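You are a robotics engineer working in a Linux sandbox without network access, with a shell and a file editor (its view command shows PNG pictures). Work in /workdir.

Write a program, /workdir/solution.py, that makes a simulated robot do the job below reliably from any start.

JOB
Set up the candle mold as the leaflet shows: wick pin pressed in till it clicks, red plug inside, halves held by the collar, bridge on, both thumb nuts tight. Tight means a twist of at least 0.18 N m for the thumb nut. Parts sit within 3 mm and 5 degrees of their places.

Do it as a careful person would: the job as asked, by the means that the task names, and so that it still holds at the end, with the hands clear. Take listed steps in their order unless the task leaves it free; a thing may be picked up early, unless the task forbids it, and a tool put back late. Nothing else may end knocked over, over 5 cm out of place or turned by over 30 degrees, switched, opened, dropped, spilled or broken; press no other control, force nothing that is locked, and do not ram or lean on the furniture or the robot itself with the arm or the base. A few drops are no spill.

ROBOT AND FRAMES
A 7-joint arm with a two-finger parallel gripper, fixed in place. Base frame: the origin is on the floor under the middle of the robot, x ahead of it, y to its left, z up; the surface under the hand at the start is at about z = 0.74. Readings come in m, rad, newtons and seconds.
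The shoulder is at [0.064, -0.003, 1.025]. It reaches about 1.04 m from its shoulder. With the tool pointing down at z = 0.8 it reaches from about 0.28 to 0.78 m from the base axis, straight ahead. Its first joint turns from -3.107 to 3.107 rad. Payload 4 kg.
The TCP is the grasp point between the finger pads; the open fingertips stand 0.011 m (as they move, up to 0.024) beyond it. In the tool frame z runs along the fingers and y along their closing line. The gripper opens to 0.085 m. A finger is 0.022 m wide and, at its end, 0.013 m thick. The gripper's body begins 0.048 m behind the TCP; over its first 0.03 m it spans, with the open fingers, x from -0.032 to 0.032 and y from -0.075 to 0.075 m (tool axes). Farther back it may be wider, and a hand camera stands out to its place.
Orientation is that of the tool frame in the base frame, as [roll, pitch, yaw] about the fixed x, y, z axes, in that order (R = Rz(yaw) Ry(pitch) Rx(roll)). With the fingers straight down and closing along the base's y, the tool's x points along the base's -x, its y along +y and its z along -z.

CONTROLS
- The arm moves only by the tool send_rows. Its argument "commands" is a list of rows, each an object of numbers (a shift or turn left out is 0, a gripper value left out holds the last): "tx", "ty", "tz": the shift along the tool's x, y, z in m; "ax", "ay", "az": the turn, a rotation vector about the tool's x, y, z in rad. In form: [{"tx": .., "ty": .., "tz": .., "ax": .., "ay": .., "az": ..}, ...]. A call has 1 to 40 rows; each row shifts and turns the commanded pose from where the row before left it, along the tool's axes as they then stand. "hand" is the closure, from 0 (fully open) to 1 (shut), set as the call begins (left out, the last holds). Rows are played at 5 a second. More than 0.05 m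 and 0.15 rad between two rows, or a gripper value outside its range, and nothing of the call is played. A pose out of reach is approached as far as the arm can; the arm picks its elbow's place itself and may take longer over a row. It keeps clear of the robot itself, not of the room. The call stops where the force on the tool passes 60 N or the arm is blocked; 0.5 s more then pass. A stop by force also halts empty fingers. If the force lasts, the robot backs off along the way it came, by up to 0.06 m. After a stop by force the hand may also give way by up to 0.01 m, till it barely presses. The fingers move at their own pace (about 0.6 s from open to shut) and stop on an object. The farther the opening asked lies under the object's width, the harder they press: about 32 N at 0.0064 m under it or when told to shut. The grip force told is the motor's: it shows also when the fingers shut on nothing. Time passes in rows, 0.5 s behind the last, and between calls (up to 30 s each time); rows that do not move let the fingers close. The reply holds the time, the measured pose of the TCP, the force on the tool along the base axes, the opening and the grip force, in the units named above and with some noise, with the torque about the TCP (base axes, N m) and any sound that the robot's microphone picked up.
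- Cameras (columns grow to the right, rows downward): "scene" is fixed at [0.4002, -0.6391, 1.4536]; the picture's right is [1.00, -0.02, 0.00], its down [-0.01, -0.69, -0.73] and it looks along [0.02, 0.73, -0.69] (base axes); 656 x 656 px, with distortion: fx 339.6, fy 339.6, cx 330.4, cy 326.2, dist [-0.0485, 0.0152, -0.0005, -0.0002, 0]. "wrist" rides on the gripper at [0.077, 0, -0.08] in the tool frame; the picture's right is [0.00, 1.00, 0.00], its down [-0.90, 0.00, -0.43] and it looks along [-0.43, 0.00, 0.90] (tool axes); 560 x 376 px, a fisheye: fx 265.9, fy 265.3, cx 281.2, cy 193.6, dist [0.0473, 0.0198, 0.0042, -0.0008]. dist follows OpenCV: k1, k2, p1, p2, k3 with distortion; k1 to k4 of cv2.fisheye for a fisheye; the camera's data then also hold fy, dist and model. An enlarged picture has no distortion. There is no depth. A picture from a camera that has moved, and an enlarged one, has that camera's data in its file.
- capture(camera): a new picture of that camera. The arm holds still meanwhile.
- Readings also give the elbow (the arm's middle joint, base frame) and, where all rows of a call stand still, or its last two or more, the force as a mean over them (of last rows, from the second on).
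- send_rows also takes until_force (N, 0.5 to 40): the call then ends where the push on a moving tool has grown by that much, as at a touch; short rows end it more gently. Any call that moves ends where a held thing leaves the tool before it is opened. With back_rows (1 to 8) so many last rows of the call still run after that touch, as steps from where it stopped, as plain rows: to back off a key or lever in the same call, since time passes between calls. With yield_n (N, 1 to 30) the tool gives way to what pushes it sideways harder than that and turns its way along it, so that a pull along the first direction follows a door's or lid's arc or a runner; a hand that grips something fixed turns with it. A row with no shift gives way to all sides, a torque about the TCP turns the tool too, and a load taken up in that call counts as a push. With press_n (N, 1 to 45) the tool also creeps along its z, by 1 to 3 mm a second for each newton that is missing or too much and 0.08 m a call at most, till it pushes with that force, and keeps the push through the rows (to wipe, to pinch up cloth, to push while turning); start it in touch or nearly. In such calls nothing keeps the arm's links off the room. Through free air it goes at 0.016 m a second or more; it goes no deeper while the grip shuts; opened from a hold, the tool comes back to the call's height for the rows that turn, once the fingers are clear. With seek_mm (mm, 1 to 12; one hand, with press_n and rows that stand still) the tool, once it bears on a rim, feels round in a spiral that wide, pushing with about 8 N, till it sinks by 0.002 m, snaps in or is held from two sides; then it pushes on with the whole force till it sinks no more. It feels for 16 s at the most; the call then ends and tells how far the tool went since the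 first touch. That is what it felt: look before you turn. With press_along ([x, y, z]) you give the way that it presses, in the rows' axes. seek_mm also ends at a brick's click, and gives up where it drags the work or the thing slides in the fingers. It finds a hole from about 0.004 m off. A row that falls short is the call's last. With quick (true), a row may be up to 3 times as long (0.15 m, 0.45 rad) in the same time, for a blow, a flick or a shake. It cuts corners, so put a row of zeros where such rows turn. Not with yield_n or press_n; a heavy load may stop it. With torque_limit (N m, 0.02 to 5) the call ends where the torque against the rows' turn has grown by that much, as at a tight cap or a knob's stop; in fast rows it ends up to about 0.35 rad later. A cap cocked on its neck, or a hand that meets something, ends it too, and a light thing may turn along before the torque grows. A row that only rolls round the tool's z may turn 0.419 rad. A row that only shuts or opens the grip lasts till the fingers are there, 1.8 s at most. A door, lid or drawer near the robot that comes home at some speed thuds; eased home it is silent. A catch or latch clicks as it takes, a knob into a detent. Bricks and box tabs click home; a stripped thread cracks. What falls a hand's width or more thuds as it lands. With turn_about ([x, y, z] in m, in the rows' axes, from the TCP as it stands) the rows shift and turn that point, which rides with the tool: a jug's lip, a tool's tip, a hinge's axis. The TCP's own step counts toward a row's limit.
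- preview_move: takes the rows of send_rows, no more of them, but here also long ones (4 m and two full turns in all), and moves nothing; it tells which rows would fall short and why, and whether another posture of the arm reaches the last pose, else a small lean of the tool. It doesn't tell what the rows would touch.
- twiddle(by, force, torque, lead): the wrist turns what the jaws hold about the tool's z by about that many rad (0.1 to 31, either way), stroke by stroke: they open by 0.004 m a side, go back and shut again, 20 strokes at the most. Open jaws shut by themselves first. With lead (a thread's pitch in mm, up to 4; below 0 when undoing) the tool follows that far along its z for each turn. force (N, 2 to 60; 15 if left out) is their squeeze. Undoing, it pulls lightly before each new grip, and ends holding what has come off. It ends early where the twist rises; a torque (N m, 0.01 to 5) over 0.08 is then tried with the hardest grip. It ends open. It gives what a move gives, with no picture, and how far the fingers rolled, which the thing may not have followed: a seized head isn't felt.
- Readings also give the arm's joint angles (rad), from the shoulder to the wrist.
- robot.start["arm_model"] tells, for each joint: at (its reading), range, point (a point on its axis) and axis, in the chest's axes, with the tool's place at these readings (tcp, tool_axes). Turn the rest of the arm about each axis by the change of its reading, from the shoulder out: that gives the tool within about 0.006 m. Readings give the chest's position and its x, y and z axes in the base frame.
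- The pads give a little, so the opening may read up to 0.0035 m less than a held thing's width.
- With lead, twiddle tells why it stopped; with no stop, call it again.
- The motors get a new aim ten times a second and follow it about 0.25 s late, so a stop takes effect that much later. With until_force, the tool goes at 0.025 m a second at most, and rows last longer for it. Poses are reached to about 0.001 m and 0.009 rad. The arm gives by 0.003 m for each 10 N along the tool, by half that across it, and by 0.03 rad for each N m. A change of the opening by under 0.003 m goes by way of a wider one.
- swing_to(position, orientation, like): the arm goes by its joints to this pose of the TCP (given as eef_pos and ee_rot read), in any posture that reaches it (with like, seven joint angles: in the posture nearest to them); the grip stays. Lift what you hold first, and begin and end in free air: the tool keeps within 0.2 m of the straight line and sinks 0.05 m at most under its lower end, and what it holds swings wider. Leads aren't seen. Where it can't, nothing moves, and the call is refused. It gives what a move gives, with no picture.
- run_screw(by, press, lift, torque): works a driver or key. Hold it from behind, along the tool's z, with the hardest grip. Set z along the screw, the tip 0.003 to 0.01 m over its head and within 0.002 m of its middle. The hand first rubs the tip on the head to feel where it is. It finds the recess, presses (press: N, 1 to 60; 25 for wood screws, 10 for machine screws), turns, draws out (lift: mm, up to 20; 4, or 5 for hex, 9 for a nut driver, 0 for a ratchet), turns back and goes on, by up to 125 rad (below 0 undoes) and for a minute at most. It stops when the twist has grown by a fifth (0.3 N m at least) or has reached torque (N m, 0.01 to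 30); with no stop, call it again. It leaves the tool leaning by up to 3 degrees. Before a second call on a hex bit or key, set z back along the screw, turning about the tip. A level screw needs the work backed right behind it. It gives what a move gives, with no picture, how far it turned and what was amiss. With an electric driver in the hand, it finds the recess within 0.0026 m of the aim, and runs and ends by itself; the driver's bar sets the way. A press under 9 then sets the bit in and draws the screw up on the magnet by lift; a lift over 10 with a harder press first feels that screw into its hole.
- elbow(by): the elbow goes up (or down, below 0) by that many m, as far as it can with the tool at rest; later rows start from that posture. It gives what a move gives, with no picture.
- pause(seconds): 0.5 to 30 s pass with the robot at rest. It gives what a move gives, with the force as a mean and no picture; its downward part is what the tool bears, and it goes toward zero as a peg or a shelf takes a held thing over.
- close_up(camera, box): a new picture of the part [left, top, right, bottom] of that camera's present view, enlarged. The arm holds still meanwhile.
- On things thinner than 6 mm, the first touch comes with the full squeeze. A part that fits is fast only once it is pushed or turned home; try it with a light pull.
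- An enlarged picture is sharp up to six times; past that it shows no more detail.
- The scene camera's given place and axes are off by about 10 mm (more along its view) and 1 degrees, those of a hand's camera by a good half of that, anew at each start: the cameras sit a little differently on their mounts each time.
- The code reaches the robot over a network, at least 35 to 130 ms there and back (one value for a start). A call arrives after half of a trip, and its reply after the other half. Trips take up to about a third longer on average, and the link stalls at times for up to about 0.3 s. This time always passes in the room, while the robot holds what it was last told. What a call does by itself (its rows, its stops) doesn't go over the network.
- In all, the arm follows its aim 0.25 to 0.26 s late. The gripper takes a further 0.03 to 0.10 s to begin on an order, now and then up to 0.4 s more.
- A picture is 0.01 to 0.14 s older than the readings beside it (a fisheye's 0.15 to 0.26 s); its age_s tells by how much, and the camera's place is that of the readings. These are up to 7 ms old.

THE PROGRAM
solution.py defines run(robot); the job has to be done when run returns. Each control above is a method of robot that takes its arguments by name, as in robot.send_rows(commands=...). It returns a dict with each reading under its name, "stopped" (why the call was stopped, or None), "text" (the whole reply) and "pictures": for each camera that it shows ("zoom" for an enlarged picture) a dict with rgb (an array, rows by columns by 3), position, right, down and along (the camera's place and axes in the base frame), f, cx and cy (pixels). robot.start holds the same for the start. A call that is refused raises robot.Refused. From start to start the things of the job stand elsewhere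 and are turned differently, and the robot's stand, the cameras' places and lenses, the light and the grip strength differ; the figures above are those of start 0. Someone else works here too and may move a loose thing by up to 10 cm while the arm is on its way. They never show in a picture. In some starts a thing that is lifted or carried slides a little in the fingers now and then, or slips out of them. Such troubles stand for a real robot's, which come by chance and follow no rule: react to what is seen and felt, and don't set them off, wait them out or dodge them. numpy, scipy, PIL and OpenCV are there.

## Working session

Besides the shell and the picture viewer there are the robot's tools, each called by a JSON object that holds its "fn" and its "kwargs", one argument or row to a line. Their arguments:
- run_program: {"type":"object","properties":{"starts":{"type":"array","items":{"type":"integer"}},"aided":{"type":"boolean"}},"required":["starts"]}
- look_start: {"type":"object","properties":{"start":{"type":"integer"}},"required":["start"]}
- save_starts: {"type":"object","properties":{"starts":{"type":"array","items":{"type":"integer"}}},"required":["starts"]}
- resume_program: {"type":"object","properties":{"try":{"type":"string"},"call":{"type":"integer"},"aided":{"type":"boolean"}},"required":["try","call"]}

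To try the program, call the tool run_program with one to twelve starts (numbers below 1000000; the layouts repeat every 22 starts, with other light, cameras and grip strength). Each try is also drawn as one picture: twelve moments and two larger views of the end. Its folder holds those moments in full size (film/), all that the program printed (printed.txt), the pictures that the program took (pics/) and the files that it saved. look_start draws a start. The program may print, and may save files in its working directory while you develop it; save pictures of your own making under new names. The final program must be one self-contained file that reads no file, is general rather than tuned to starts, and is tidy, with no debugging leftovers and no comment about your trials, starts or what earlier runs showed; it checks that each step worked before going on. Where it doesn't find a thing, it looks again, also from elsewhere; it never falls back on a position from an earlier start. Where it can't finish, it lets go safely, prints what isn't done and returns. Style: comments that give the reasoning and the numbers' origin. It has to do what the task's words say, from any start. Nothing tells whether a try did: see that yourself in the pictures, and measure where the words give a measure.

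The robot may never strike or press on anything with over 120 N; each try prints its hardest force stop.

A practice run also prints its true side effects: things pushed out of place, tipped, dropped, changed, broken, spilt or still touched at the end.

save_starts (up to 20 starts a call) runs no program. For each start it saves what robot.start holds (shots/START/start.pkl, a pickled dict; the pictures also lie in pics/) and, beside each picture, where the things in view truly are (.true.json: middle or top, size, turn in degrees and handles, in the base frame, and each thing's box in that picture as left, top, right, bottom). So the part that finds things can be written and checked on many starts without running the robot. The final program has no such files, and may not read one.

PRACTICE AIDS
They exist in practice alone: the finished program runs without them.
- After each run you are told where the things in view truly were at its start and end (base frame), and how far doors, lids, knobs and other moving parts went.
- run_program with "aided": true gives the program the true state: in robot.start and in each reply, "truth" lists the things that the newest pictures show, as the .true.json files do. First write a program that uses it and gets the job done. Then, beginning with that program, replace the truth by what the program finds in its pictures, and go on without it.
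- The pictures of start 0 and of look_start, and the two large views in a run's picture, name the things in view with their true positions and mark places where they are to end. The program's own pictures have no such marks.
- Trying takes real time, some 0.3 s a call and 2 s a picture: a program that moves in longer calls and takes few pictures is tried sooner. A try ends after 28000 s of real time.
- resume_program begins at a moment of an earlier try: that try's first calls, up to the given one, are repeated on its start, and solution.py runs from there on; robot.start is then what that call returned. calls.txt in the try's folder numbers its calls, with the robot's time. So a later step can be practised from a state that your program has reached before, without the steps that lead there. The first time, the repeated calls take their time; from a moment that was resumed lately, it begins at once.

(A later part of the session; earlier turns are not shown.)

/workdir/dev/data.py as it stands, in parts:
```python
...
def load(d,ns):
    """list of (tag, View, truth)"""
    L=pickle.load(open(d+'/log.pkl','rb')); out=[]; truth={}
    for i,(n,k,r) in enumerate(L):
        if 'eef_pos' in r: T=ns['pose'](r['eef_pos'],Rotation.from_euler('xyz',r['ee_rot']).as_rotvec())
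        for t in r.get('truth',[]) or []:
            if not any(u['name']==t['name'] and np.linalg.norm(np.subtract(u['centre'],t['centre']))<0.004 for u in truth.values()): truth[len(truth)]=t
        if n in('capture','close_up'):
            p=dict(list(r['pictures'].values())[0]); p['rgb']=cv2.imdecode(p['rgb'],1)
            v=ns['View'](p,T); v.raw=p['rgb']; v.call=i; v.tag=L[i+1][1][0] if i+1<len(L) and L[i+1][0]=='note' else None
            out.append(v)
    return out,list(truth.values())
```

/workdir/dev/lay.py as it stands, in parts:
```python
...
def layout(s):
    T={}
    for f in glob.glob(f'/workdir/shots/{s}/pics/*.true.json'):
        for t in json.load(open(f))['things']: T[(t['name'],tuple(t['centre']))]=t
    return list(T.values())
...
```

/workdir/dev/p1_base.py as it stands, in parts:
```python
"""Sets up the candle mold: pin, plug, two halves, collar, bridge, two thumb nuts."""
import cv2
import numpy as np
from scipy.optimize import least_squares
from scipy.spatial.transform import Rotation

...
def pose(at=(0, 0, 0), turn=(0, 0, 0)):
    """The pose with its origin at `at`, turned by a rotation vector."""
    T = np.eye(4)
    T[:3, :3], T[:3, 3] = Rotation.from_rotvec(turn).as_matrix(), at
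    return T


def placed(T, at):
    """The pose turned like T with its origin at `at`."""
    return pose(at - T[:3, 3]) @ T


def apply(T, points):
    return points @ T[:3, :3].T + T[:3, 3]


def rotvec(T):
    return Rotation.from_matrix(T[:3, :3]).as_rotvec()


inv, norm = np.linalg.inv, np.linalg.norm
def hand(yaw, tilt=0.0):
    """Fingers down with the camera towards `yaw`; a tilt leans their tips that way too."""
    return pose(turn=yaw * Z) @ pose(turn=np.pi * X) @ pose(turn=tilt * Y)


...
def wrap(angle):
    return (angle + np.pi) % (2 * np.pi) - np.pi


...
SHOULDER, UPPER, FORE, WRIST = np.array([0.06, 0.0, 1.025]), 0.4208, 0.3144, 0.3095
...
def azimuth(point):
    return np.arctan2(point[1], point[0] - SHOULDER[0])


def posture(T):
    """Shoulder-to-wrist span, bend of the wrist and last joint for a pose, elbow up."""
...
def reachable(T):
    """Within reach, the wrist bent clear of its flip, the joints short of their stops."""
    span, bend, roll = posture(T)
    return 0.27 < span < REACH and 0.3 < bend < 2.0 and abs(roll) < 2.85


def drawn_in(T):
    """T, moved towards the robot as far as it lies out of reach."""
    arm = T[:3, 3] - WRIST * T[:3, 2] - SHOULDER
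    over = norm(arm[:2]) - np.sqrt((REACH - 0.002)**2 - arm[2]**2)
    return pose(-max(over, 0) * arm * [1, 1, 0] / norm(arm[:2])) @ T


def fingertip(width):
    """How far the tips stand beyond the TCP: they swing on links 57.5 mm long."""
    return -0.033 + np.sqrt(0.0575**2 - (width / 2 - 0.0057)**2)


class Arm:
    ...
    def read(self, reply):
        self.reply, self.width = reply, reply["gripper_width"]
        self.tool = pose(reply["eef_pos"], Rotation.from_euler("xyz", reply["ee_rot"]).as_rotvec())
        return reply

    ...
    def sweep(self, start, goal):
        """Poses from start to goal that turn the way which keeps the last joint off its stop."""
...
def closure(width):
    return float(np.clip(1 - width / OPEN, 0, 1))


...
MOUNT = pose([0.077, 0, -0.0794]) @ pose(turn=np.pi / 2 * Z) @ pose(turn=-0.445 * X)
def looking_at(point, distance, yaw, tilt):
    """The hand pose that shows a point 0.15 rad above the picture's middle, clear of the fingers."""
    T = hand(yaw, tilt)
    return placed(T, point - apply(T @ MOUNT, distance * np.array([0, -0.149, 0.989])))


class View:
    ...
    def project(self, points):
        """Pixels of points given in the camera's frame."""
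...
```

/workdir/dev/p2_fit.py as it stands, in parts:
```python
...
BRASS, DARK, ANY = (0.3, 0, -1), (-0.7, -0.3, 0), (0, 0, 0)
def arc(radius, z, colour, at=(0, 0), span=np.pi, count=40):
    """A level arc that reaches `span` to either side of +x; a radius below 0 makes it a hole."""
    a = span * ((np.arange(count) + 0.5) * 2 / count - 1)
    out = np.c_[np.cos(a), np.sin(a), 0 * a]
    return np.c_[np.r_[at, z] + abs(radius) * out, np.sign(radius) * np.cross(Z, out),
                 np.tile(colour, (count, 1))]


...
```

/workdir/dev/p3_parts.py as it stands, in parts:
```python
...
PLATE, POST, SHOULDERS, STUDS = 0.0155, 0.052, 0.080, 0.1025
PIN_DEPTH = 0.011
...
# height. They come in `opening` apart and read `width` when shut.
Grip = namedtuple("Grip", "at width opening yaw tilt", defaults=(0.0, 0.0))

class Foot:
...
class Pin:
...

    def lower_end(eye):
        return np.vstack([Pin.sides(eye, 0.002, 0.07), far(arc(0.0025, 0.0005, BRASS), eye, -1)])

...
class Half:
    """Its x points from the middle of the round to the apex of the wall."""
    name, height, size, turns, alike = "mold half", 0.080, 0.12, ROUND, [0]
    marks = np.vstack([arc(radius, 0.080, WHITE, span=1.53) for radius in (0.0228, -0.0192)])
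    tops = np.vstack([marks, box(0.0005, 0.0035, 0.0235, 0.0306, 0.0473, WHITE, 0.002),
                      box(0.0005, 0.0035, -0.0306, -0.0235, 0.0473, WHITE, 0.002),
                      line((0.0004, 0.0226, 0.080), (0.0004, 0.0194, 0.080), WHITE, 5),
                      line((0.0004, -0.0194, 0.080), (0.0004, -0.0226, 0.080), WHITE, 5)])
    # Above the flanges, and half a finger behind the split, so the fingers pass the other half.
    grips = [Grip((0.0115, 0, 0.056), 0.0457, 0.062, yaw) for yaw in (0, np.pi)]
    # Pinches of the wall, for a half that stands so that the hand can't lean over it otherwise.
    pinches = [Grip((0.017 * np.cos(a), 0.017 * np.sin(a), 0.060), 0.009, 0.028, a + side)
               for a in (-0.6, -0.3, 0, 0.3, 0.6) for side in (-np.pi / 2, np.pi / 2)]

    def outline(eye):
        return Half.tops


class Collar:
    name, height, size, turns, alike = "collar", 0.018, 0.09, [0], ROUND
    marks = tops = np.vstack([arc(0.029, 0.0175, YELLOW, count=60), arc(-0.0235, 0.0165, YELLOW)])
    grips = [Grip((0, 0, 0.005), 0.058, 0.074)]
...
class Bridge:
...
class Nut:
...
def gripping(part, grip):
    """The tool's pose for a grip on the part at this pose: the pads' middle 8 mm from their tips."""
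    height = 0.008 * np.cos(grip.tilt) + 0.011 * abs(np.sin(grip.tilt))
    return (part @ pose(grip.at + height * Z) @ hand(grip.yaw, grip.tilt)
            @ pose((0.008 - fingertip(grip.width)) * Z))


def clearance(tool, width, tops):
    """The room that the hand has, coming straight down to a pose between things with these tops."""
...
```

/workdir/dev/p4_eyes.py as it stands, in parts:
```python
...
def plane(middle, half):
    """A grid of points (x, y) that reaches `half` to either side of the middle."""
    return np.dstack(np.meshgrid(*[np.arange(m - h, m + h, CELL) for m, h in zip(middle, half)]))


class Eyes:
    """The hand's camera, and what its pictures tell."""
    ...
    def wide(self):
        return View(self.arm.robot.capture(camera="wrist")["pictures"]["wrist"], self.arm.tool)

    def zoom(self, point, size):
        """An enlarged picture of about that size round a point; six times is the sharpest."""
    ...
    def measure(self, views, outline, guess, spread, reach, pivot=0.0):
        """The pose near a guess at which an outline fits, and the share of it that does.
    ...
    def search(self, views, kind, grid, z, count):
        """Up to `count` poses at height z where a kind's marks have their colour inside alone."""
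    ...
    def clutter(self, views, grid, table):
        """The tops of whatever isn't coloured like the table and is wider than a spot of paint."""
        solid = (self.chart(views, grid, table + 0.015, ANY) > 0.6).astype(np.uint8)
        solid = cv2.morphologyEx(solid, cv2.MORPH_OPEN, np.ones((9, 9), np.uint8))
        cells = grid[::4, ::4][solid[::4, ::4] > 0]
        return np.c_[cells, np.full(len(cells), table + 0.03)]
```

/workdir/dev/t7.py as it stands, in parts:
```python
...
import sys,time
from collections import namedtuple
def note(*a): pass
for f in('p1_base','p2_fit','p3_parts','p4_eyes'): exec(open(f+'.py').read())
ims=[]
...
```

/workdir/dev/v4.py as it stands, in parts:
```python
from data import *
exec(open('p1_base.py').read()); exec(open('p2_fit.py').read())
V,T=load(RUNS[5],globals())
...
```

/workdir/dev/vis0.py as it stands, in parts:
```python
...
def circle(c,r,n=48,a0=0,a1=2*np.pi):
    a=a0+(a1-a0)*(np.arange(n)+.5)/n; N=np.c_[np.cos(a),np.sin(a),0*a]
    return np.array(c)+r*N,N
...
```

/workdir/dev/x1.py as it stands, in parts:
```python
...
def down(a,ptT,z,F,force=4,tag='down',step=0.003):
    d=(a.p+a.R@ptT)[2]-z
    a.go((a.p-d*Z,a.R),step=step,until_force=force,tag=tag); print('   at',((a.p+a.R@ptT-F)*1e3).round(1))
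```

View /tmp/m.png

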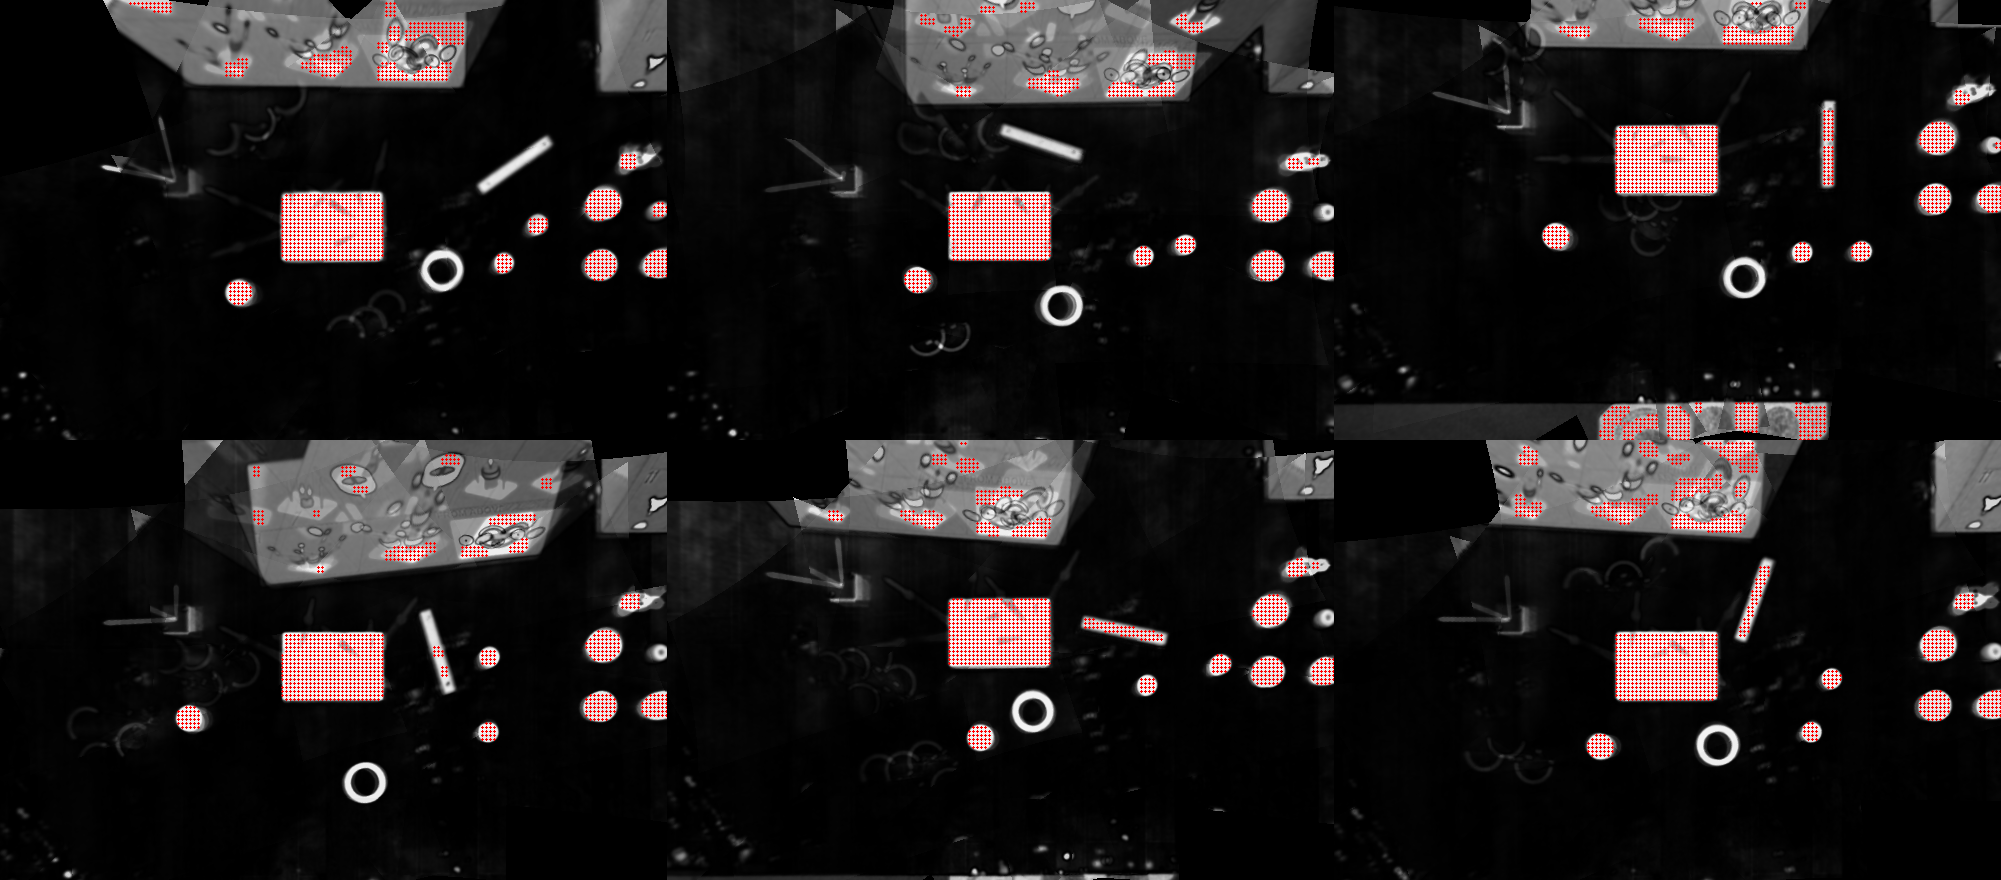

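```bash
cd /workdir/dev; sed -i 's/ANY) > 0.6)/ANY) > 0.25)/' p4_eyes.py
sed -i 's/^import cv2$/from collections import namedtuple\n\nimport cv2/' p1_base.py
cat > p5_job.py <<'E'


# ---------------------------------------------------------------- handling

class Setback(Exception):
    """Something didn't work; the step is tried again after a new look round."""


class Thing:
    def __init__(self, kind, at):
        self.kind, self.pose = kind, at

    def tops(self):
        return apply(self.pose, self.kind.tops[:, :3])


def ring(radius, count):
    return list(arc(radius, 0, ANY, count=count)[:, :3])


class Bench:
    """What stands where, and the moves that all steps share."""

    HEADROOM = 0.135        # over the table: the pin's tip, the tallest thing, is at 0.121

    def __init__(self, robot):
        self.robot, self.arm = robot, Arm(robot)
        self.eyes = Eyes(self.arm)
        self.table, self.foot = 0.74, None
        self.left = {Pin: 1, Plug: 1, Half: 2, Collar: 1, Bridge: 1, Nut: 2}
        self.loose, self.clutter = [], np.zeros((0, 3))
        self.held = self.hold = self.grip = None        # a thing, its pose in the hand, the grip

    # ---- moving

    def go(self, *way, **options):
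        """Like the arm's go, but a part that is lost on the way is a setback."""
        stopped = self.arm.go(*way, **options)
        if self.held and self.arm.width < self.grip.width * 0.6:
            name, self.held = self.held.kind.name, None
            raise Setback(f"the {name} slipped out of the fingers")
        return stopped

    def move(self, *way, **options):
        if stopped := self.go(*way, **options):
            raise Setback(stopped)

    def aloft(self, tool):
        """A pose raised till the fingers and their load pass over everything."""
        lowest = (tool @ self.hold)[2, 3] if self.held else tool[2, 3] - 0.028
        return pose(max(0, self.table + self.HEADROOM - lowest) * Z) @ tool

    def rise(self, by=None):
        """Straight up, as far as the reach allows that; if not told how far, then aloft."""
        tool = self.arm.tool
        by = (self.aloft(tool) - tool)[2, 3] if by is None else by
        if by > 0.001:
            self.move(*[drawn_in(pose(z * Z) @ tool) for z in np.linspace(0, by, int(by / 0.025) + 2)[1:]])

    def travel(self, goal, **options):
        """Up, and across to above the goal."""
        self.rise()
        self.move(*self.arm.sweep(self.arm.tool, self.aloft(goal)), still=2, **options)

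    def sink(self, goal):
        """Down to a pose where nothing should be in the way; the lightest touch is a setback."""
        by = (self.arm.tool - goal)[2, 3]
        self.move(*[drawn_in(pose(z * Z) @ goal) for z in np.linspace(by, 0, int(abs(by) / 0.02) + 2)[1:]],
                  step=0.005, until_force=4)

    def settle(self, goal, point=0 * Z):
        """A small move that ends with a point of the hand within 0.5 mm: the joints stick a little."""
        self.move(goal, still=1)
        for _ in range(3):
            miss = apply(goal, point) - apply(self.arm.tool, point)
            if norm(miss[:2]) < 0.00055:
                break
            self.move(pose(0.8 * miss) @ self.arm.tool, still=1)

    def lower(self, by, force=4):
        """Down at 10 mm a second, till it pushes with that force."""
        return self.go(pose(-by * Z) @ self.arm.tool, step=0.002, until_force=force)

    # ---- finding

    def overhead(self, az, radius, height):
        """The hand's pose that has the camera there, looking almost straight down."""
        tool = hand(az, 0.35)
        camera = np.array([SHOULDER[0] + radius * np.cos(az), radius * np.sin(az), self.table + height])
        return placed(tool, camera - (tool @ MOUNT)[:3, 3])

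    def unfold(self):
        """Gets the elbow up and the shoulder facing forward, as posture() takes them to be."""
        home = self.overhead(0.25, 0.5, 0.42)
        self.travel(home, hand=0.0)
        joints = self.arm.reply["joint angles"]
        if abs(wrap(joints[0] - 0.25)) > 0.5 or abs(wrap(joints[2])) > 0.5:
            self.arm.read(self.robot.swing_to(
                position=home[:3, 3].tolist(), like=[0.25, 0.1, 0, 1.5, 0, 1.2, 0],
                orientation=Rotation.from_matrix(home[:3, :3]).as_euler("xyz").tolist()))

    def find_foot(self):
        """Searches ahead, then to either side."""
        for az, radius in ((0.25, 0.5), (0.25, 0.62), (-0.4, 0.55), (0.9, 0.55)):
            self.travel(self.overhead(az, radius, 0.42))
            for foot in self.eyes.search([self.eyes.wide()], Foot, plane((0.6, 0.1), (0.35, 0.65)),
                                         self.table + PLATE, 1):
                return foot
        raise Setback("the foot isn't to be seen")

    def calibrate(self):
        foot, views = self.find_foot(), []
        middle = foot[:3, 3] + 0.025 * Z
        for yaw, tilt in ((-2.2, -0.35), (-1.2, 0), (0, 0.4), (1.2, 0), (2.2, -0.35)):
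            self.travel(looking_at(middle, 0.23, azimuth(middle) + yaw, tilt))
            views.append(self.eyes.zoom(middle, Foot.size))
        foot, share = self.eyes.calibrate(views, foot)
        note("calib", share, foot[:3, 3], self.eyes.mount)  # dev
        if share < 0.6:
            raise Setback("the views of the foot don't agree")
        self.foot, self.table = foot, foot[2, 3] - PLATE

    def check_foot(self):
        """The foot stands loose, so it is measured anew before each part goes on."""
        for reach in (0.004, 0.015):
            view = self.eyes.zoom(self.foot[:3, 3], Foot.size)
            foot, share = self.eyes.measure([view], Foot.plate, self.foot,
                                            [reach, reach, 0, 0, 0, reach * 10], reach)
            note("foot", share, (foot - self.foot)[:3, 3] * 1e3, view, foot, Foot.plate)  # dev
            if share > 0.25:
                self.foot = foot
                return
            back, found = self.arm.tool, self.find_foot()
            self.foot = found @ pose(turn=np.pi * Z * (found[:3, 0] @ self.foot[:3, 0] < 0))
            self.travel(placed(back, np.array([*found[:2, 3], back[2, 3]])))
        raise Setback("the foot can't be measured")

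    def survey(self, attempt):
        """Six wide pictures, from other places at each attempt, give the parts that are left."""
        views, az = [], azimuth(self.foot[:3, 3])
        fan = 0.33 + 0.12 * (attempt % 3)
        for radius, turns in ((0.71, (fan, 0, -fan)), (0.48 - 0.03 * (attempt % 3), (-fan, 0, fan))):
            for turn in turns:
                self.travel(self.overhead(az + turn, radius, 0.33), hand=0.0)
                views.append(self.eyes.wide())
        grid = plane((0.64, self.foot[1, 3]), (0.33, 0.52))
        self.clutter, self.loose = self.eyes.clutter(views, grid, self.table), []
        for kind, count in self.left.items():
            # The pin stands in a block, 6 mm off the table.
            found = self.eyes.search(views, kind, grid, self.table + 0.006 * (kind is Pin), count + 2)
            found = [at for at in found if (abs((inv(self.foot) @ at)[:2, 3]) > (0.05, 0.075)).any()]
            self.loose += [Thing(kind, at) for at in found[:count]]
        for thing in self.loose + [Thing(Foot, self.foot)]:
            # Known things have their own tops; 16 mm is a nut's radius and a little blur.
            self.clutter = self.clutter[cdist(self.clutter[:, :2], thing.tops()[:, :2]).min(1) > 0.016]
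        self.clutter = self.clutter[norm(self.clutter - self.foot[:3, 3], axis=1) > 0.07]
        for thing in self.loose:
            if thing.kind is Pin:
                block = thing.pose[:3, 3] + np.array(ring(0.024, 16)) + 0.012 * Z
                self.clutter = np.vstack([self.clutter, block])

    def tops(self, but=None):
        return np.vstack([self.clutter, Thing(Foot, self.foot).tops(),
                          *[thing.tops() for thing in self.loose if thing is not but]])

    def two_views(self, point, size):
        """Pictures from 6 cm to either side of here: a thin rod has no depth in one."""
        here, views = self.arm.tool, []
        for side in (-0.06, 0.06):
            self.move(drawn_in(here @ pose(side * Y)), still=2)
            views.append(self.eyes.zoom(point, size))
        return views

    def sight(self, thing, reach, views=None):
        """Measures a loose thing closely. It may have been moved since it was last seen."""
        kind = thing.kind
        lean = 0.04 if views else 0
        views = views or [self.eyes.zoom(apply(thing.pose, 0.7 * kind.height * Z), kind.size + 2 * reach)]
        along = 0.0003 if kind is Pin and not lean else reach
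        found, share = self.eyes.measure(
            views, kind.outline, thing.pose, [along, reach, 0, lean, lean, 0.1 * (len(kind.turns) > 1)],
            reach, kind.height / 2)
        note("sight", kind.name, share, (found - thing.pose)[:3, 3] * 1e3, views[-1], found, kind.outline)  # dev
        if share < 0.35:
            raise Setback(f"the {kind.name} isn't where it was")
        thing.pose = found

    # ---- taking and leaving

    def merit(self, tool, width, tops):
        """Room for the hand counts most, up to 12 mm; then a short turn of the wrist."""
        if not (reachable(tool) and reachable(pose(0.025 * Z) @ tool)):
            return -1
        turn = abs(posture(tool)[2] - self.arm.reply["joint angles"][6])
        return min(clearance(tool, width, tops), 0.012) - 0.0003 * turn

    def plan(self, things, grips):
        """The best way to take one of these things: merit, thing, its turn and the grip."""
        options = []
        for thing in things:
            tops = self.tops(but=thing)
            for turn, grip in product(thing.kind.alike, grips):
                tool = gripping(thing.pose @ pose(turn=turn * Z), grip)
                merit = self.merit(tool, grip.opening, tops) - 0.004 * abs(grip.tilt)
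                options.append((merit + grip.bonus, thing, turn, grip))
        return max(options, key=lambda option: option[0])

    def pick(self, kind):
        """Takes a part in one of its own grips; one that is too far or hemmed in is fetched first."""
        things = [thing for thing in self.loose if thing.kind is kind]
        if not things:
            raise Setback(f"no {kind.name} is to be seen")
        plan = self.plan(things, kind.grips)
        if plan[0] < 0.002 and kind is not Pin:
            fetch = self.plan(things, [grip._replace(tilt=tilt) for tilt in np.linspace(-0.6, 0.6, 9)
                                       for grip in kind.grips + getattr(kind, "pinches", [])])
            if fetch[0] > plan[0] + 0.002:
                self.take(*fetch)
                self.set_down()
                plan = self.plan(things, kind.grips)
        self.take(*plan)

    def take(self, merit, thing, turn, grip):
        kind = thing.kind
        note("take", kind.name, merit, thing.pose[:3, 3], turn, grip)  # dev
        if merit < -0.5:
            raise Setback(f"the {kind.name} is out of reach")
        thing.pose = thing.pose @ pose(turn=turn * Z)

        def over(gap):
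            return pose((kind.height - grip.at[2] + gap) * Z) @ gripping(thing.pose, grip)

        self.travel(over(0.05), hand=closure(grip.opening))
        self.sight(thing, 0.008, kind is Pin and self.two_views(apply(thing.pose, 0.06 * Z), Pin.size))
        self.travel(over(0.05))
        self.sink(over(0.012))
        self.move(still=1)
        self.sight(thing, 0.004)
        self.settle(over(0.012))
        self.sink(gripping(thing.pose, grip))
        self.settle(gripping(thing.pose, grip), 0.015 * Z)
        self.arm.grip(0)
        note("shut", kind.name, self.arm.width)  # dev
        if abs(self.arm.width - grip.width) > (0.003 if grip.at[1] == 0 and grip.width != 0.009 else 0.006):
            self.arm.grip(grip.opening)
            raise Setback(f"the fingers missed the {kind.name}")
        self.held, self.hold, self.grip = thing, inv(self.arm.tool) @ thing.pose, grip
        if grip in kind.grips:
            # The fingers have pushed it to their middle and squared it, while it still stands.
            self.check_hold([0.001, 0.002, 0, 0.04 * (kind is Pin), 0, 0.03], 0.003)

    def check_hold(self, spread=(0.003, 0.0005, 0.002, 0.01, 0.04, 0.02), reach=0.005):
        """Measures how the part sits in the fingers: it may slide and tip between the pads."""
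        kind, part = self.held.kind, self.arm.tool @ self.hold
        outline = getattr(kind, "held", kind.outline)
        view = self.eyes.zoom(apply(part, 0.5 * kind.height * Z), kind.size)
        spread = np.multiply(spread, [1, 1, 1, 1, 1, len(kind.turns) > 1])
        found, share = self.eyes.measure([view], outline, part, spread, reach, self.grip.at[2] + 0.008)
        note("hold", kind.name, share, (inv(part) @ found)[:3, 3] * 1e3, np.degrees(rotvec(inv(part) @ found)), view, found, outline)  # dev
        if share > 0.3:
            self.hold = inv(self.arm.tool) @ found

    def carrying(self, part):
        return part @ inv(self.hold)

    def let_go(self, opening):
        self.held = None
        self.arm.grip(opening)
        self.rise()

    def set_down(self):
        """Stands the held part on a free spot near by, where the hand can come straight down."""
        thing, part = self.held, self.arm.tool @ self.hold
        upright = np.arctan2(part[1, 0], part[0, 0]) - azimuth(part[:3, 3])
        tops, options = self.tops(but=thing)[:, :2], []
        for x, y in product(np.arange(0.44, 0.7, 0.02), self.foot[1, 3] + np.arange(-0.34, 0.35, 0.02)):
            spot = pose((x, y, self.table), (upright + azimuth((x, y))) * Z)
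            if norm(spot[:2, 3] - SHOULDER[:2]) < 0.67 and reachable(self.carrying(spot)):
                room = min(norm(tops - (x, y), axis=1).min(), 0.1)
                options.append((room - 0.1 * norm((spot - part)[:2, 3]), spot))
        spot = max(options, key=lambda option: option[0])[1]
        self.travel(self.carrying(spot))
        self.sink(self.carrying(pose(0.012 * Z) @ spot))
        self.lower(0.016, force=3)
        thing.pose = spot
        self.let_go(self.grip.opening)


# ---------------------------------------------------------------- the steps of the leaflet

# Where a part meets a rim it is tried again beside the aim; most fits allow about 1 mm.
BESIDE = [0 * Z, 0 * Z, *ring(0.001, 6), *ring(0.002, 8)]


class Job(Bench):
    def present(self, seat, opening, lowest=0.0):
        """Carries the part to above its seat on the foot. Gives the seat, turned to suit the hand."""
        tops = self.tops(but=self.held)
        seat = max((seat @ pose(turn=turn * Z) for turn in self.held.kind.alike), key=lambda seat: self.merit(
            self.carrying(pose(lowest * Z) @ self.foot @ seat), opening, tops))
        self.travel(self.carrying(self.foot @ seat))
        self.check_foot()
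        self.travel(self.carrying(self.foot @ seat))
        return seat

    def bring(self, seat, offset):
        """Holds the part so far off its seat, along the foot's axes."""
        goal = self.carrying(self.foot @ pose(offset) @ seat)
        if (self.arm.tool - goal)[2, 3] > 0.004:
            self.sink(goal)
        self.settle(goal, self.hold[:3, 3])

    def height(self, seat):
        return ((self.arm.tool @ self.hold) - self.foot @ seat)[2, 3]

    def feel_in(self, seat, start, end):
        """Lowers the part from `start` to `end` above its seat, trying beside wherever it catches."""
        for shift in BESIDE:
            self.bring(seat, shift + start * Z)
            self.lower(self.height(seat) - end + 0.002)
            note("feel", self.held.kind.name, shift * 1e3, (inv(self.foot @ seat) @ self.arm.tool @ self.hold)[:3, 3] * 1e3, self.arm.reply["ft_force"])  # dev
            if self.height(seat) < end + 0.0015:
                return
            start = self.height(seat) + 0.004
            self.rise(0.004)
            self.check_hold()
        raise Setback(f"the {self.held.kind.name} doesn't go on")

    def leave(self, seat, opening):
        """Lets go, and sees from above that the part has stayed at its seat."""
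        thing = self.held
        self.loose.remove(thing)
        self.let_go(opening)
        self.confirm(thing.kind, seat)
        self.left[thing.kind] -= 1

    def confirm(self, kind, seat):
        if kind is Pin:
            return
        part = self.foot @ seat
        self.move(still=1)
        view = self.eyes.zoom(apply(part, kind.height * Z), kind.size)
        found, share = self.eyes.measure([view], kind.outline, part, [0.001, 0.001, 0.003, 0.02, 0.02, 0.03], 0.003)
        note("confirm", kind.name, share, (found - part)[:3, 3] * 1e3, np.degrees(rotvec(inv(part) @ found)), view, found, kind.outline)  # dev

    def press_pin(self):
        self.pick(Pin)
        seat = self.present(pose(-PIN_DEPTH * Z), 0.016)
        self.bring(seat, (PIN_DEPTH + 0.012) * Z)
        self.check_hold((0.001, 0.0005, 0.001, 0.01, 0.04, 0))
        for shift in BESIDE:
            self.bring(seat, shift + (PIN_DEPTH + 0.003) * Z)
            self.lower(0.008, force=3)
            note("pin", shift * 1e3, (inv(self.foot) @ self.arm.tool @ self.hold)[:3, 3] * 1e3, self.arm.reply["ft_force"])  # dev
            if self.height(seat) < PIN_DEPTH - 0.002:
                break
            # Its end rests on the plate, and at a known height one picture tells where.
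            self.hold = inv(self.arm.tool) @ pose((PIN_DEPTH - self.height(seat)) * Z) @ self.arm.tool @ self.hold
            self.check_hold((0.001, 0.0005, 0, 0.01, 0.04, 0))
            self.rise(0.003)
        else:
            raise Setback("the pin doesn't find its hole")
        # It clicks at about 10 N, 2 mm short of the bottom.
        self.lower(self.height(seat) + 0.005, force=18)
        note("pressed", self.height(seat) * 1e3, self.arm.reply["ft_force"], "heard" in self.arm.reply["text"])  # dev
        if "heard" not in self.arm.reply["text"]:
            raise Setback("the pin didn't click")
        self.leave(seat, 0.016)

    def pin_tip(self):
        """Where the tip is, in the foot's frame: the pin has play in its hole."""
        base = self.foot @ pose(-0.005 * Z)
        self.travel(self.over_foot(0, 0) @ pose(0.02 * X), hand=0.0)
        views = self.two_views(apply(base, 0.085 * Z), 0.08)
        found, share = self.eyes.measure(views, Pin.upper_end, base, [0, 0, 0, 0.04, 0.04, 0], 0.006)
        tip = apply(inv(self.foot) @ found, (Pin.height - 0.006) * Z)
        note("tip", share, tip * 1e3, views[-1], found, Pin.upper_end)  # dev
        if share < 0.3:
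            raise Setback("the pin doesn't stand in the foot")
        return tip * [1, 1, 0]

    def over_foot(self, y, z, closing=0.0):
        """The upright hand over the foot, closing in that direction, with the last joint mid-range."""
        return min((self.foot @ pose((0, y, z)) @ hand(closing + side) for side in (-np.pi / 2, np.pi / 2)),
                   key=lambda tool: abs(posture(tool)[2]))

    def right_pin(self):
        """Pinches the pin's tip to the middle if it leans by more than the next part's hole allows."""
        for _ in range(3):
            tip = self.pin_tip()
            if norm(tip) < 0.0013:
                break
            pinch = self.over_foot(0, 0.094 + fingertip(0.005), np.arctan2(tip[1], tip[0]))
            self.travel(pinch, hand=closure(0.02))
            self.sink(pinch)
            self.settle(pinch, 0.02 * Z)
            self.arm.grip(0)
            self.let_go(0.016)
        return tip

    def slip_plug(self):
        tip = self.right_pin()
        self.pick(Plug)
        seat = self.present(pose(), 0.045, 0.03)
        self.check_hold()
        # Over the tip first, then down the middle till the palm nears the tip; from there it slides.
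        self.feel_in(pose(tip) @ seat, 0.108, 0.088)
        self.feel_in(seat, 0.086, 0.031)
        self.leave(seat, 0.045)

    def stand_half(self, side):
        self.pick(Half)
        seat = self.present(pose(turn=side * np.pi / 2 * Z), 0.054)
        self.check_hold()
        # It comes down nearer to the post, clear of the other half, and closes in above the plug.
        self.bring(seat, side * 0.011 * Y + 0.105 * Z)
        self.bring(seat, side * 0.011 * Y + 0.027 * Z)
        self.feel_in(pose(side * 0.0004 * Y) @ seat, 0.027, 0)
        self.leave(seat, 0.054)

    def slide_collar(self):
        self.pick(Collar)
        seat = self.present(pose(0.048 * Z), 0.068)
        self.check_hold()
        self.feel_in(seat, Half.height - 0.048 + 0.004, 0)
        self.leave(seat, 0.068)

    def lay_bridge(self):
        self.right_pin()
        self.pick(Bridge)
        seat = self.present(pose(SHOULDERS * Z, np.pi / 2 * Z), 0.032)
        self.check_hold()
        self.feel_in(seat, STUDS - SHOULDERS + 0.005, 0)
        self.leave(seat, 0.032)

    def twist(self, by, torque):
        """Turns a nut on its M6 thread of 1 mm pitch; tells whether the twist reached the torque."""
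        reply = self.arm.read(self.robot.twiddle(by=by, torque=torque, lead=1.0))
        note("twist", (inv(self.foot) @ self.arm.tool)[:3, 3] * 1e3, reply["stopped"])  # dev
        return "torque" in (reply["stopped"] or "")

    def run_nut(self, side):
        self.pick(Nut)
        seat = self.present(pose((0, side * POST, SHOULDERS + Bridge.height)), 0.044, 0.006)
        self.check_hold()
        # It drops onto the stud as far as the start of its thread, six turns above the bridge.
        self.feel_in(seat, 0.014, 0.006)
        if not any(self.twist(31, 0.25) for _ in range(6)):
            raise Setback("the nut doesn't come tight")
        self.leave(seat, 0.044)

    def tighten(self, side):
        grip = Nut.grips[0]
        tool = self.over_foot(side * POST, SHOULDERS + Bridge.height + grip.at[2] + fingertip(grip.width))
        self.travel(tool, hand=closure(grip.opening))
        self.sink(tool)
        self.settle(tool, 0.015 * Z)
        if not any(self.twist(2, 0.3) for _ in range(4)):
            raise Setback("the nut doesn't come tight")
        self.rise()

    def recover(self):
        if self.held:
            self.set_down()
        self.rise()


def run(robot):
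    job = Job(robot)
    steps = [("find the foot", job.calibrate), ("press the pin in", job.press_pin),
             ("put the plug on", job.slip_plug),
             ("stand the first half", lambda: job.stand_half(1)),
             ("stand the second half", lambda: job.stand_half(-1)),
             ("slide the collar on", job.slide_collar), ("lay the bridge on", job.lay_bridge),
             ("run the first nut down", lambda: job.run_nut(1)),
             ("run the second nut down", lambda: job.run_nut(-1)),
             ("tighten the second nut", lambda: job.tighten(-1)),
             ("tighten the first nut", lambda: job.tighten(1))]
    job.unfold()
    for number, (name, step) in enumerate(steps):
        for attempt in range(3):
            try:
                if number == 1 or attempt and number:
                    job.survey(attempt)
                note("step", name)  # dev
                step()
                break
            except Setback as setback:
                print(f"{name}: {setback}")
                note("setback", name, str(setback))  # dev
                job.recover()
        else:
            print("Not done:", "; ".join(name for name, _ in steps[number:]))
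            return
    print("The mold is set up.")
E
python3 - <<'E'
s=open('p1_base.py').read()
s=s.replace("from collections import namedtuple\n","from collections import namedtuple\nfrom itertools import product\n").replace("from scipy.spatial.transform","from scipy.spatial.distance import cdist\nfrom scipy.spatial.transform")
open('p1_base.py','w').write(s)
s=open('p3_parts.py').read()
s=s.replace('"at width opening yaw tilt", defaults=(0.0, 0.0)','"at width opening yaw tilt bonus", defaults=(0.0, 0.0, 0.0)')
s=s.replace("0.0457, 0.062, yaw) for yaw in (0, np.pi)]","0.0457, 0.062, yaw, 0.0, yaw / 1000) for yaw in (0, np.pi)]")
s=s.replace("def lower_end(eye)","def held(eye)")
s=s.replace('''        return Half.tops
''','''        return Half.tops

    def held(eye):
        """Under the hand the rim mirrors the dark gripper, and may be darker than what's behind."""
        return np.c_[Half.tops[:, :6], Half.tops[:, 6:] * (Half.tops[:, 2:3] < 0.05)]
''')
open('p3_parts.py','w').write(s)
E
cat > devlog.py <<'E'


# ---- dev only
import pickle as _pk, time as _tm, traceback as _tb
np.set_printoptions(precision=2, suppress=True, linewidth=200)
_P=None
class _Proxy:
    def __init__(s, robot):
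        s._r=robot; s.start=robot.start; s.Refused=robot.Refused; s.log=[]; s.t=0; s.f=open('notes.txt','w'); s.truth=[]; s._add('start',{},robot.start)
    def _add(s,name,kw,r):
        r=dict(r); r['pictures']={k:{**v,'rgb':cv2.imencode('.png',v['rgb'])[1]} for k,v in (r.get('pictures') or {}).items()}
        s.t=r.get('t',s.t); s.log.append((name,kw,r))
        if r['pictures']: s.truth=r.get('truth') or []
    def __getattr__(s,name):
        f=getattr(s._r,name)
        def call(**kw):
            r=f(**kw); s._add(name,kw,r)
            L=[l[:170] for l in r['text'].split('\n') if 'out of reach' in l or 'heard' in l or 'rolled' in l]
            if r.get('stopped') and 'changed by as much' not in r['stopped']: L.append('STOP '+r['stopped'][:170])
            if L: s.f.write('    !! [%d t=%.0f] %s\n'%(len(s.log)-1,s.t,L)); s.f.flush()
            return r
        return call
_notes=[]
def note(*a):
    a=list(a); extra=''; n=len(_P.log)-1
    if len(a)>3 and isinstance(a[-3],View):
        v,T,o=a[-3:]; a=a[:-3]; seen=inv(v.tool@_job.eyes.mount)@T
        im=np.clip(v.rgb,0,255).astype(np.uint8)[...,::-1].copy()
        for p in v.project(apply(seen,o(inv(seen)[:3,3])[:,:3])):
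            if abs(p).max()<2000: cv2.circle(im,tuple(np.rint(p*16).astype(int)),20,(0,255,0),-1,cv2.LINE_AA,4)
        cv2.imwrite('n%03d_%s.jpg'%(n,a[0]),im)
        _notes.append((n,a,T,v.tool,_job.eyes.mount))
        nm={'red plug':'mold plug','collar':'mold collar','bridge':'wick bridge'}.get(a[1],a[1]) if isinstance(a[1],str) else {'foot':'mold foot','tip':'wick pin'}[a[0]]
        c={'mold plug':.009*Z,'mold half':.04*Z+.0115*X,'mold collar':.009*Z,'wick bridge':.006*Z,'thumb nut':.008*Z,'wick pin':(.0575-.006*(a[0]=='tip'))*Z,'mold foot':.0435*Z}[nm]
        e=[(apply(T,c)-t['centre'],t.get('tilt')) for t in _P.truth if t['name']==nm]
        if e: e=min(e,key=lambda q:norm(q[0])); extra=' | err %s tilt %.1f/%s'%((e[0]*1e3).round(1),np.degrees(np.arccos(min(T[2,2],1))),e[1])
    _P.f.write('[%d t=%.0f] '%(n,_P.t)+' '.join('%.3f'%x if isinstance(x,(float,np.floating)) else str(x).replace('\n','') for x in a)+extra+'\n'); _P.f.flush()
_run=run; _init=Job.__init__
def _keep(s,robot):
    global _job; _job=s; _init(s,robot)
Job.__init__=_keep
def run(robot):
    global _P; _P=_Proxy(robot)
    try: _run(_P)
    except Exception: _P.f.write(_tb.format_exc()); raise
    finally: _P.f.close(); _pk.dump(_P.log,open('log.pkl','wb')); _pk.dump(_notes,open('notes.pkl','wb'))
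E
cat > build.sh <<'E'
#!/bin/bash
cd /workdir/dev
if [ "$1" = final ]; then cat p1_base.py p2_fit.py p3_parts.py p4_eyes.py p5_job.py | grep -v '# dev$' > ../solution.py
else cat p1_base.py p2_fit.py p3_parts.py p4_eyes.py p5_job.py devlog.py > ../solution.py; fi
python3 -c "exec(open('../solution.py').read())" && wc -l ../solution.py
E
chmod +x build.sh; ./build.sh; python3 -m pyflakes ../solution.py 2>/dev/null | head
```

```text
1054 ../solution.py
```

```bash
cd /workdir/dev; python3 - <<'E'
s=open('mock.py').read()
s=s.replace("TR=json.load(open(glob.glob('/workdir/shots/%d/**/*scene.true.json'%n,recursive=True)[0])); TR=TR['things'] if isinstance(TR,dict) else TR","import lay; TR=lay.layout(n)")
s=s.replace("return np.vstack([np.array(ring","return np.vstack([[0,0,0]]+[np.array(ring")
open('mock.py','w').write(s)
E
time python3 mock.py 2>&1 | cut -c1-420
```

```text
0 find the foot: the foot isn't to be seen
find the foot: the foot isn't to be seen
find the foot: the foot isn't to be seen
Not done: find the foot; press the pin in; put the plug on; stand the first half; stand the second half; slide the collar on; lay the bridge on; run the first nut down; run the second nut down; tighten the second nut; tighten the first nut
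   t=42 
1 The mold is set up.
   t=400 wick pin m=9.2 r=0.855 tilt=-0.50 |   !! posture 0.726 2.16 0.50 in ['go', 'move', 'travel', 'present'] | mold half m=13.2 r=0.820 tilt=0.30
2 The mold is set up.
   t=389 wick pin m=9.4 r=0.793 tilt=-0.50 | mold half m=10.9 r=0.748 tilt=0.15
3 find the foot: the foot isn't to be seen
find the foot: the foot isn't to be seen
find the foot: the foot isn't to be seen
Not done: find the foot; press the pin in; put the plug on; stand the first half; stand the second half; slide the collar on; lay the bridge on; run the first nut down; run the second nut down; tighten the second nut; tighten the first nut
   t=42 
4 find the foot: the foot isn't to be seen
find the foot: the foot isn't to be seen
find the foot: the foot isn't to be seen
Not done: find the foot; press the pin in; put the plug on; stand the first half; stand the second half; slide the collar on; lay the bridge on; run the first nut down; run the second nut down; tighten the second nut; tighten the first nut
   t=42 
5 find the foot: the foot isn't to be seen
find the foot: the foot isn't to be seen
find the foot: the foot isn't to be seen
Not done: find the foot; press the pin in; put the plug on; stand the first half; stand the second half; slide the collar on; lay the bridge on; run the first nut down; run the second nut down; tighten the second nut; tighten the first nut
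   t=42 
6 The mold is set up.
   t=368 wick pin m=9.6 r=0.697 tilt=-0.50
7 The mold is set up.
   t=362 wick pin m=9.5 r=0.766 tilt=-0.50
8 find the foot: the foot isn't to be seen
find the foot: the foot isn't to be seen
find the foot: the foot isn't to be seen
Not done: find the foot; press the pin in; put the plug on; stand the first half; stand the second half; slide the collar on; lay the bridge on; run the first nut down; run the second nut down; tighten the second nut; tighten the first nut
   t=42 
9 find the foot: the foot isn't to be seen
find the foot: the foot isn't to be seen
find the foot: the foot isn't to be seen
Not done: find the foot; press the pin in; put the plug on; stand the first half; stand the second half; slide the collar on; lay the bridge on; run the first nut down; run the second nut down; tighten the second nut; tighten the first nut
   t=42 
10 The mold is set up.
   t=364 wick pin m=9.5 r=0.740 tilt=-0.50
11 The mold is set up.
   t=353 wick pin m=9.5 r=0.766 tilt=-0.50
12 The mold is set up.
   t=364 wick pin m=9.6 r=0.697 tilt=-0.50
13 The mold is set up.
   t=367 wick pin m=9.5 r=0.740 tilt=-0.50
14 find the foot: the foot isn't to be seen
find the foot: the foot isn't to be seen
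find the foot: the foot isn't to be seen
Not done: find the foot; press the pin in; put the plug on; stand the first half; stand the second half; slide the collar on; lay the bridge on; run the first nut down; run the second nut down; tighten the second nut; tighten the first nut
   t=42 
15 The mold is set up.
   t=358 wick pin m=9.4 r=0.784 tilt=-0.50
16 The mold is set up.
   t=357 wick pin m=9.6 r=0.717 tilt=-0.50 | bridge m=6.4 r=0.638 tilt=0.00
17 The mold is set up.
   t=352 wick pin m=9.6 r=0.717 tilt=-0.50
18 The mold is set up.
   t=372 wick pin m=9.6 r=0.697 tilt=-0.50
19 The mold is set up.
   t=364 wick pin m=9.6 r=0.717 tilt=-0.50
20 find the foot: the foot isn't to be seen
find the foot: the foot isn't to be seen
find the foot: the foot isn't to be seen
Not done: find the foot; press the pin in; put the plug on; stand the first half; stand the second half; slide the collar on; lay the bridge on; run the first nut down; run the second nut down; tighten the second nut; tighten the first nut
   t=42 
21 find the foot: the foot isn't to be seen
find the foot: the foot isn't to be seen
find the foot: the foot isn't to be seen
Not done: find the foot; press the pin in; put the plug on; stand the first half; stand the second half; slide the collar on; lay the bridge on; run the first nut down; run the second nut down; tighten the second nut; tighten the first nut
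   t=42 
real	0m13.760s
user	0m13.553s
sys	0m0.440s
```

```bash
cd /workdir/dev; python3 -c "
import lay
for n in (0,3,4): print(n,[t['name'] for t in lay.layout(n)])
import pickle
for n in range(22):
    s=pickle.load(open('/workdir/shots/%d/start.pkl'%n,'rb')); print(n,s['joint angles'],s['eef_pos'],s['ee_rot'])
"
```

```text
0 ['mold plug', 'mold half', 'mold half', 'mold collar', 'wick bridge', 'wick pin', 'thumb nut', 'thumb nut']
3 ['mold plug', 'mold half', 'mold half', 'mold collar', 'wick bridge', 'wick pin', 'thumb nut', 'thumb nut', 'clay ball bead', 'clay wheel bead']
4 ['mold plug', 'mold half', 'mold half', 'mold collar', 'wick bridge', 'wick pin', 'thumb nut', 'thumb nut']
0 [0.892, 0.323, -0.023, 1.665, 0.009, 1.154, 2.224] [0.3175, 0.3326, 0.987] [-3.142, 0.0, 3.141]
1 [-0.506, 0.482, -1.091, 1.491, 0.428, 1.428, 2.541] [0.4756, 0.0811, 1.0489] [-3.142, 0.0, -3.141]
2 [0.318, 0.497, -0.377, 1.375, 0.183, 1.302, 2.44] [0.4786, 0.2573, 1.004] [3.141, 0.0, 3.141]
3 [-0.389, 0.236, 0.335, 1.463, -0.077, 1.456, -2.417] [0.3889, -0.2453, 1.0874] [-3.142, 0.0, 3.141]
4 [0.792, 0.253, -0.049, 1.426, 0.012, 1.463, 2.299] [0.3406, 0.3086, 1.0885] [-3.141, 0.0, 3.142]
5 [0.545, 0.278, -0.154, 1.396, 0.042, 1.471, 2.445] [0.3961, 0.2605, 1.0893] [3.141, 0.0, 3.141]
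6 [-0.541, 0.623, -1.037, 1.391, 0.532, 1.422, 2.655] [0.5352, 0.0189, 1.0171] [3.141, 0.002, 3.14]
7 [0.19, 0.52, 0.777, 1.463, -0.368, 1.309, -2.527] [0.5215, -0.1369, 0.9946] [-3.142, 0.0, -3.142]
8 [-0.363, 0.464, 0.428, 1.302, -0.19, 1.415, -2.361] [0.4613, -0.2875, 1.0407] [3.142, 0.0, -3.141]
9 [-0.03, 0.49, 0.658, 1.37, -0.298, 1.379, -2.456] [0.5041, -0.2031, 1.0231] [3.141, 0.0, 3.142]
10 [0.024, 0.435, -0.695, 1.447, 0.279, 1.36, 2.409] [0.4581, 0.2079, 1.0344] [3.142, 0.0, 3.14]
11 [0.688, 0.456, -0.024, 1.246, 0.01, 1.44, 2.429] [0.4381, 0.3214, 1.0525] [3.142, 0.0, -3.141]
12 [-0.443, 0.606, -0.963, 1.408, 0.496, 1.381, 2.615] [0.5337, 0.052, 1.0082] [3.142, 0.002, 3.14]
13 [0.545, 0.492, -0.182, 1.391, 0.089, 1.267, 2.409] [0.4512, 0.3031, 0.9932] [-3.141, 0.0, 3.141]
14 [0.152, 0.258, 0.614, 1.62, -0.154, 1.312, -2.656] [0.4423, -0.1257, 1.0398] [-3.142, 0.0, -3.142]
15 [-0.38, 0.415, -1.08, 1.543, 0.368, 1.407, 2.416] [0.4375, 0.1415, 1.0535] [3.141, 0.0, 3.142]
16 [-0.674, 0.41, -1.094, 1.548, 0.367, 1.408, 2.695] [0.4588, 0.0317, 1.0547] [3.141, 0.0, 3.141]
17 [0.284, 0.456, 0.796, 1.433, -0.325, 1.386, -2.623] [0.5156, -0.1014, 1.0319] [3.141, 0.002, -3.141]
18 [-0.222, 0.302, 0.476, 1.728, -0.15, 1.147, -2.402] [0.3991, -0.2223, 0.9862] [-3.141, 0.0, -3.141]
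19 [0.539, 0.456, -0.161, 1.253, 0.072, 1.436, 2.449] [0.4571, 0.2943, 1.052] [3.14, 0.002, 3.14]
20 [0.951, 0.272, -0.024, 1.45, 0.007, 1.421, 2.164] [0.2981, 0.3499, 1.0736] [-3.141, 0.0, 3.142]
21 [-0.213, 0.258, 0.48, 1.433, -0.119, 1.478, -2.45] [0.4116, -0.2238, 1.0919] [3.142, 0.0, -3.142]
```

```bash
cd /workdir/dev; python3 - <<'E'
s=open('mock.py').read()
s=s.replace("TR=lay.layout(n)","TR=lay.layout(n)\n    if not any(t['name']=='mold foot' for t in TR): TR.append({'name':'mold foot','yaw':-90,'centre':np.array([t['centre'] for t in TR if t['name']=='wick pin'][0])-[.069,.236,0]})")
open('mock.py','w').write(s)
import pickle,glob
for d in sorted(glob.glob('/workdir/runs/018*')):
    L=pickle.load(open(d+'/log.pkl','rb')); print(d[-7:],L[0][2]['joint angles'],L[0][2]['eef_pos'],L[1][2]['joint angles'])
E
time python3 mock.py 0 3 4 5 8 9 14 20 21 2>&1 | cut -c1-420
```

```text
start22 [0.515, 0.469, -0.211, 1.304, 0.096, 1.377, 2.419] [0.4546, 0.2978, 1.0314] [0.485, 0.108, 0.271, 1.768, -0.054, 0.915, 0.054]
start24 [-2.429, -0.738, -1.51, 1.55, -0.738, 1.628, -2.251] [0.4718, -0.0447, 1.036] [-2.168, -0.188, -2.21, 1.742, -0.258, 0.949, 0.288]
start25 [2.121, -0.789, 1.405, 1.625, 0.78, 1.649, 2.435] [0.4585, -0.0387, 1.0454] [2.459, -0.171, 2.122, 1.778, 0.201, 0.932, -0.141]
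start27 [0.272, 0.265, -0.45, 1.447, 0.115, 1.456, 2.419] [0.3955, 0.2344, 1.0867] [0.262, 0.115, 0.019, 1.756, -0.01, 0.92, 0.012]
start28 [0.042, 0.485, 0.719, 1.349, -0.316, 1.422, -2.477] [0.5084, -0.1851, 1.0373] [0.26, 0.115, 0.012, 1.758, 0.003, 0.915, -0.002]
start30 [-0.037, 0.223, 0.438, 1.499, -0.094, 1.44, -2.667] [0.4356, -0.1468, 1.0836] [0.086, 0.12, -0.178, 1.754, 0.026, 0.916, -0.024]
start31 [-0.635, 0.428, -1.293, 1.485, 0.412, 1.534, 2.494] [0.4374, 0.0856, 1.0919] [-0.258, 0.148, -0.583, 1.749, 0.127, 0.916, -0.115]
start32 [-0.426, 0.459, 0.429, 1.222, -0.187, 1.499, -2.313] [0.446, -0.3104, 1.0677] [0.0, 0.127, -0.281, 1.749, 0.056, 0.916, -0.052]
start33 [-0.302, 0.424, 0.476, 1.4, -0.194, 1.365, -2.361] [0.4491, -0.2696, 1.0322] [0.047, 0.126, -0.227, 1.751, 0.045, 0.922, -0.042]
start35 [1.014, 0.215, -0.031, 1.532, 0.007, 1.396, 2.096] [0.2613, 0.3441, 1.0716] [0.73, 0.117, 0.55, 1.77, -0.103, 0.925, 0.108]
start36 [0.888, 0.297, -0.031, 1.597, 0.01, 1.248, 2.22] [0.3172, 0.3332, 1.0183] [0.724, 0.112, 0.543, 1.775, -0.099, 0.922, 0.101]
start37 [0.019, 0.56, -0.677, 1.408, 0.354, 1.295, 2.424] [0.5048, 0.2012, 0.9905] [0.106, 0.12, -0.157, 1.754, 0.028, 0.915, -0.021]
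0 The mold is set up.
   t=367 wick pin m=9.4 r=0.808 tilt=-0.50
3 The mold is set up.
   t=365 wick pin m=9.3 r=0.835 tilt=-0.50
4 The mold is set up.
   t=390 wick pin m=9.3 r=0.829 tilt=-0.50 | mold half m=9.4 r=0.870 tilt=0.60 PINCH
5 The mold is set up.
   t=355 wick pin m=9.4 r=0.807 tilt=-0.50
8 The mold is set up.
   t=367 wick pin m=9.5 r=0.762 tilt=-0.50
9 The mold is set up.
   t=363 wick pin m=9.3 r=0.835 tilt=-0.50
14 The mold is set up.
   t=354 wick pin m=9.5 r=0.766 tilt=-0.50
20 The mold is set up.
   t=369 wick pin m=9.2 r=0.855 tilt=-0.50 |   !! posture 0.726 2.16 0.50 in ['go', 'move', 'travel', 'present']
21 The mold is set up.
   t=392 wick pin m=9.5 r=0.740 tilt=-0.50 | mold half m=14.4 r=0.716 tilt=-0.15
real	0m8.562s
user	0m8.512s
sys	0m0.281s
```

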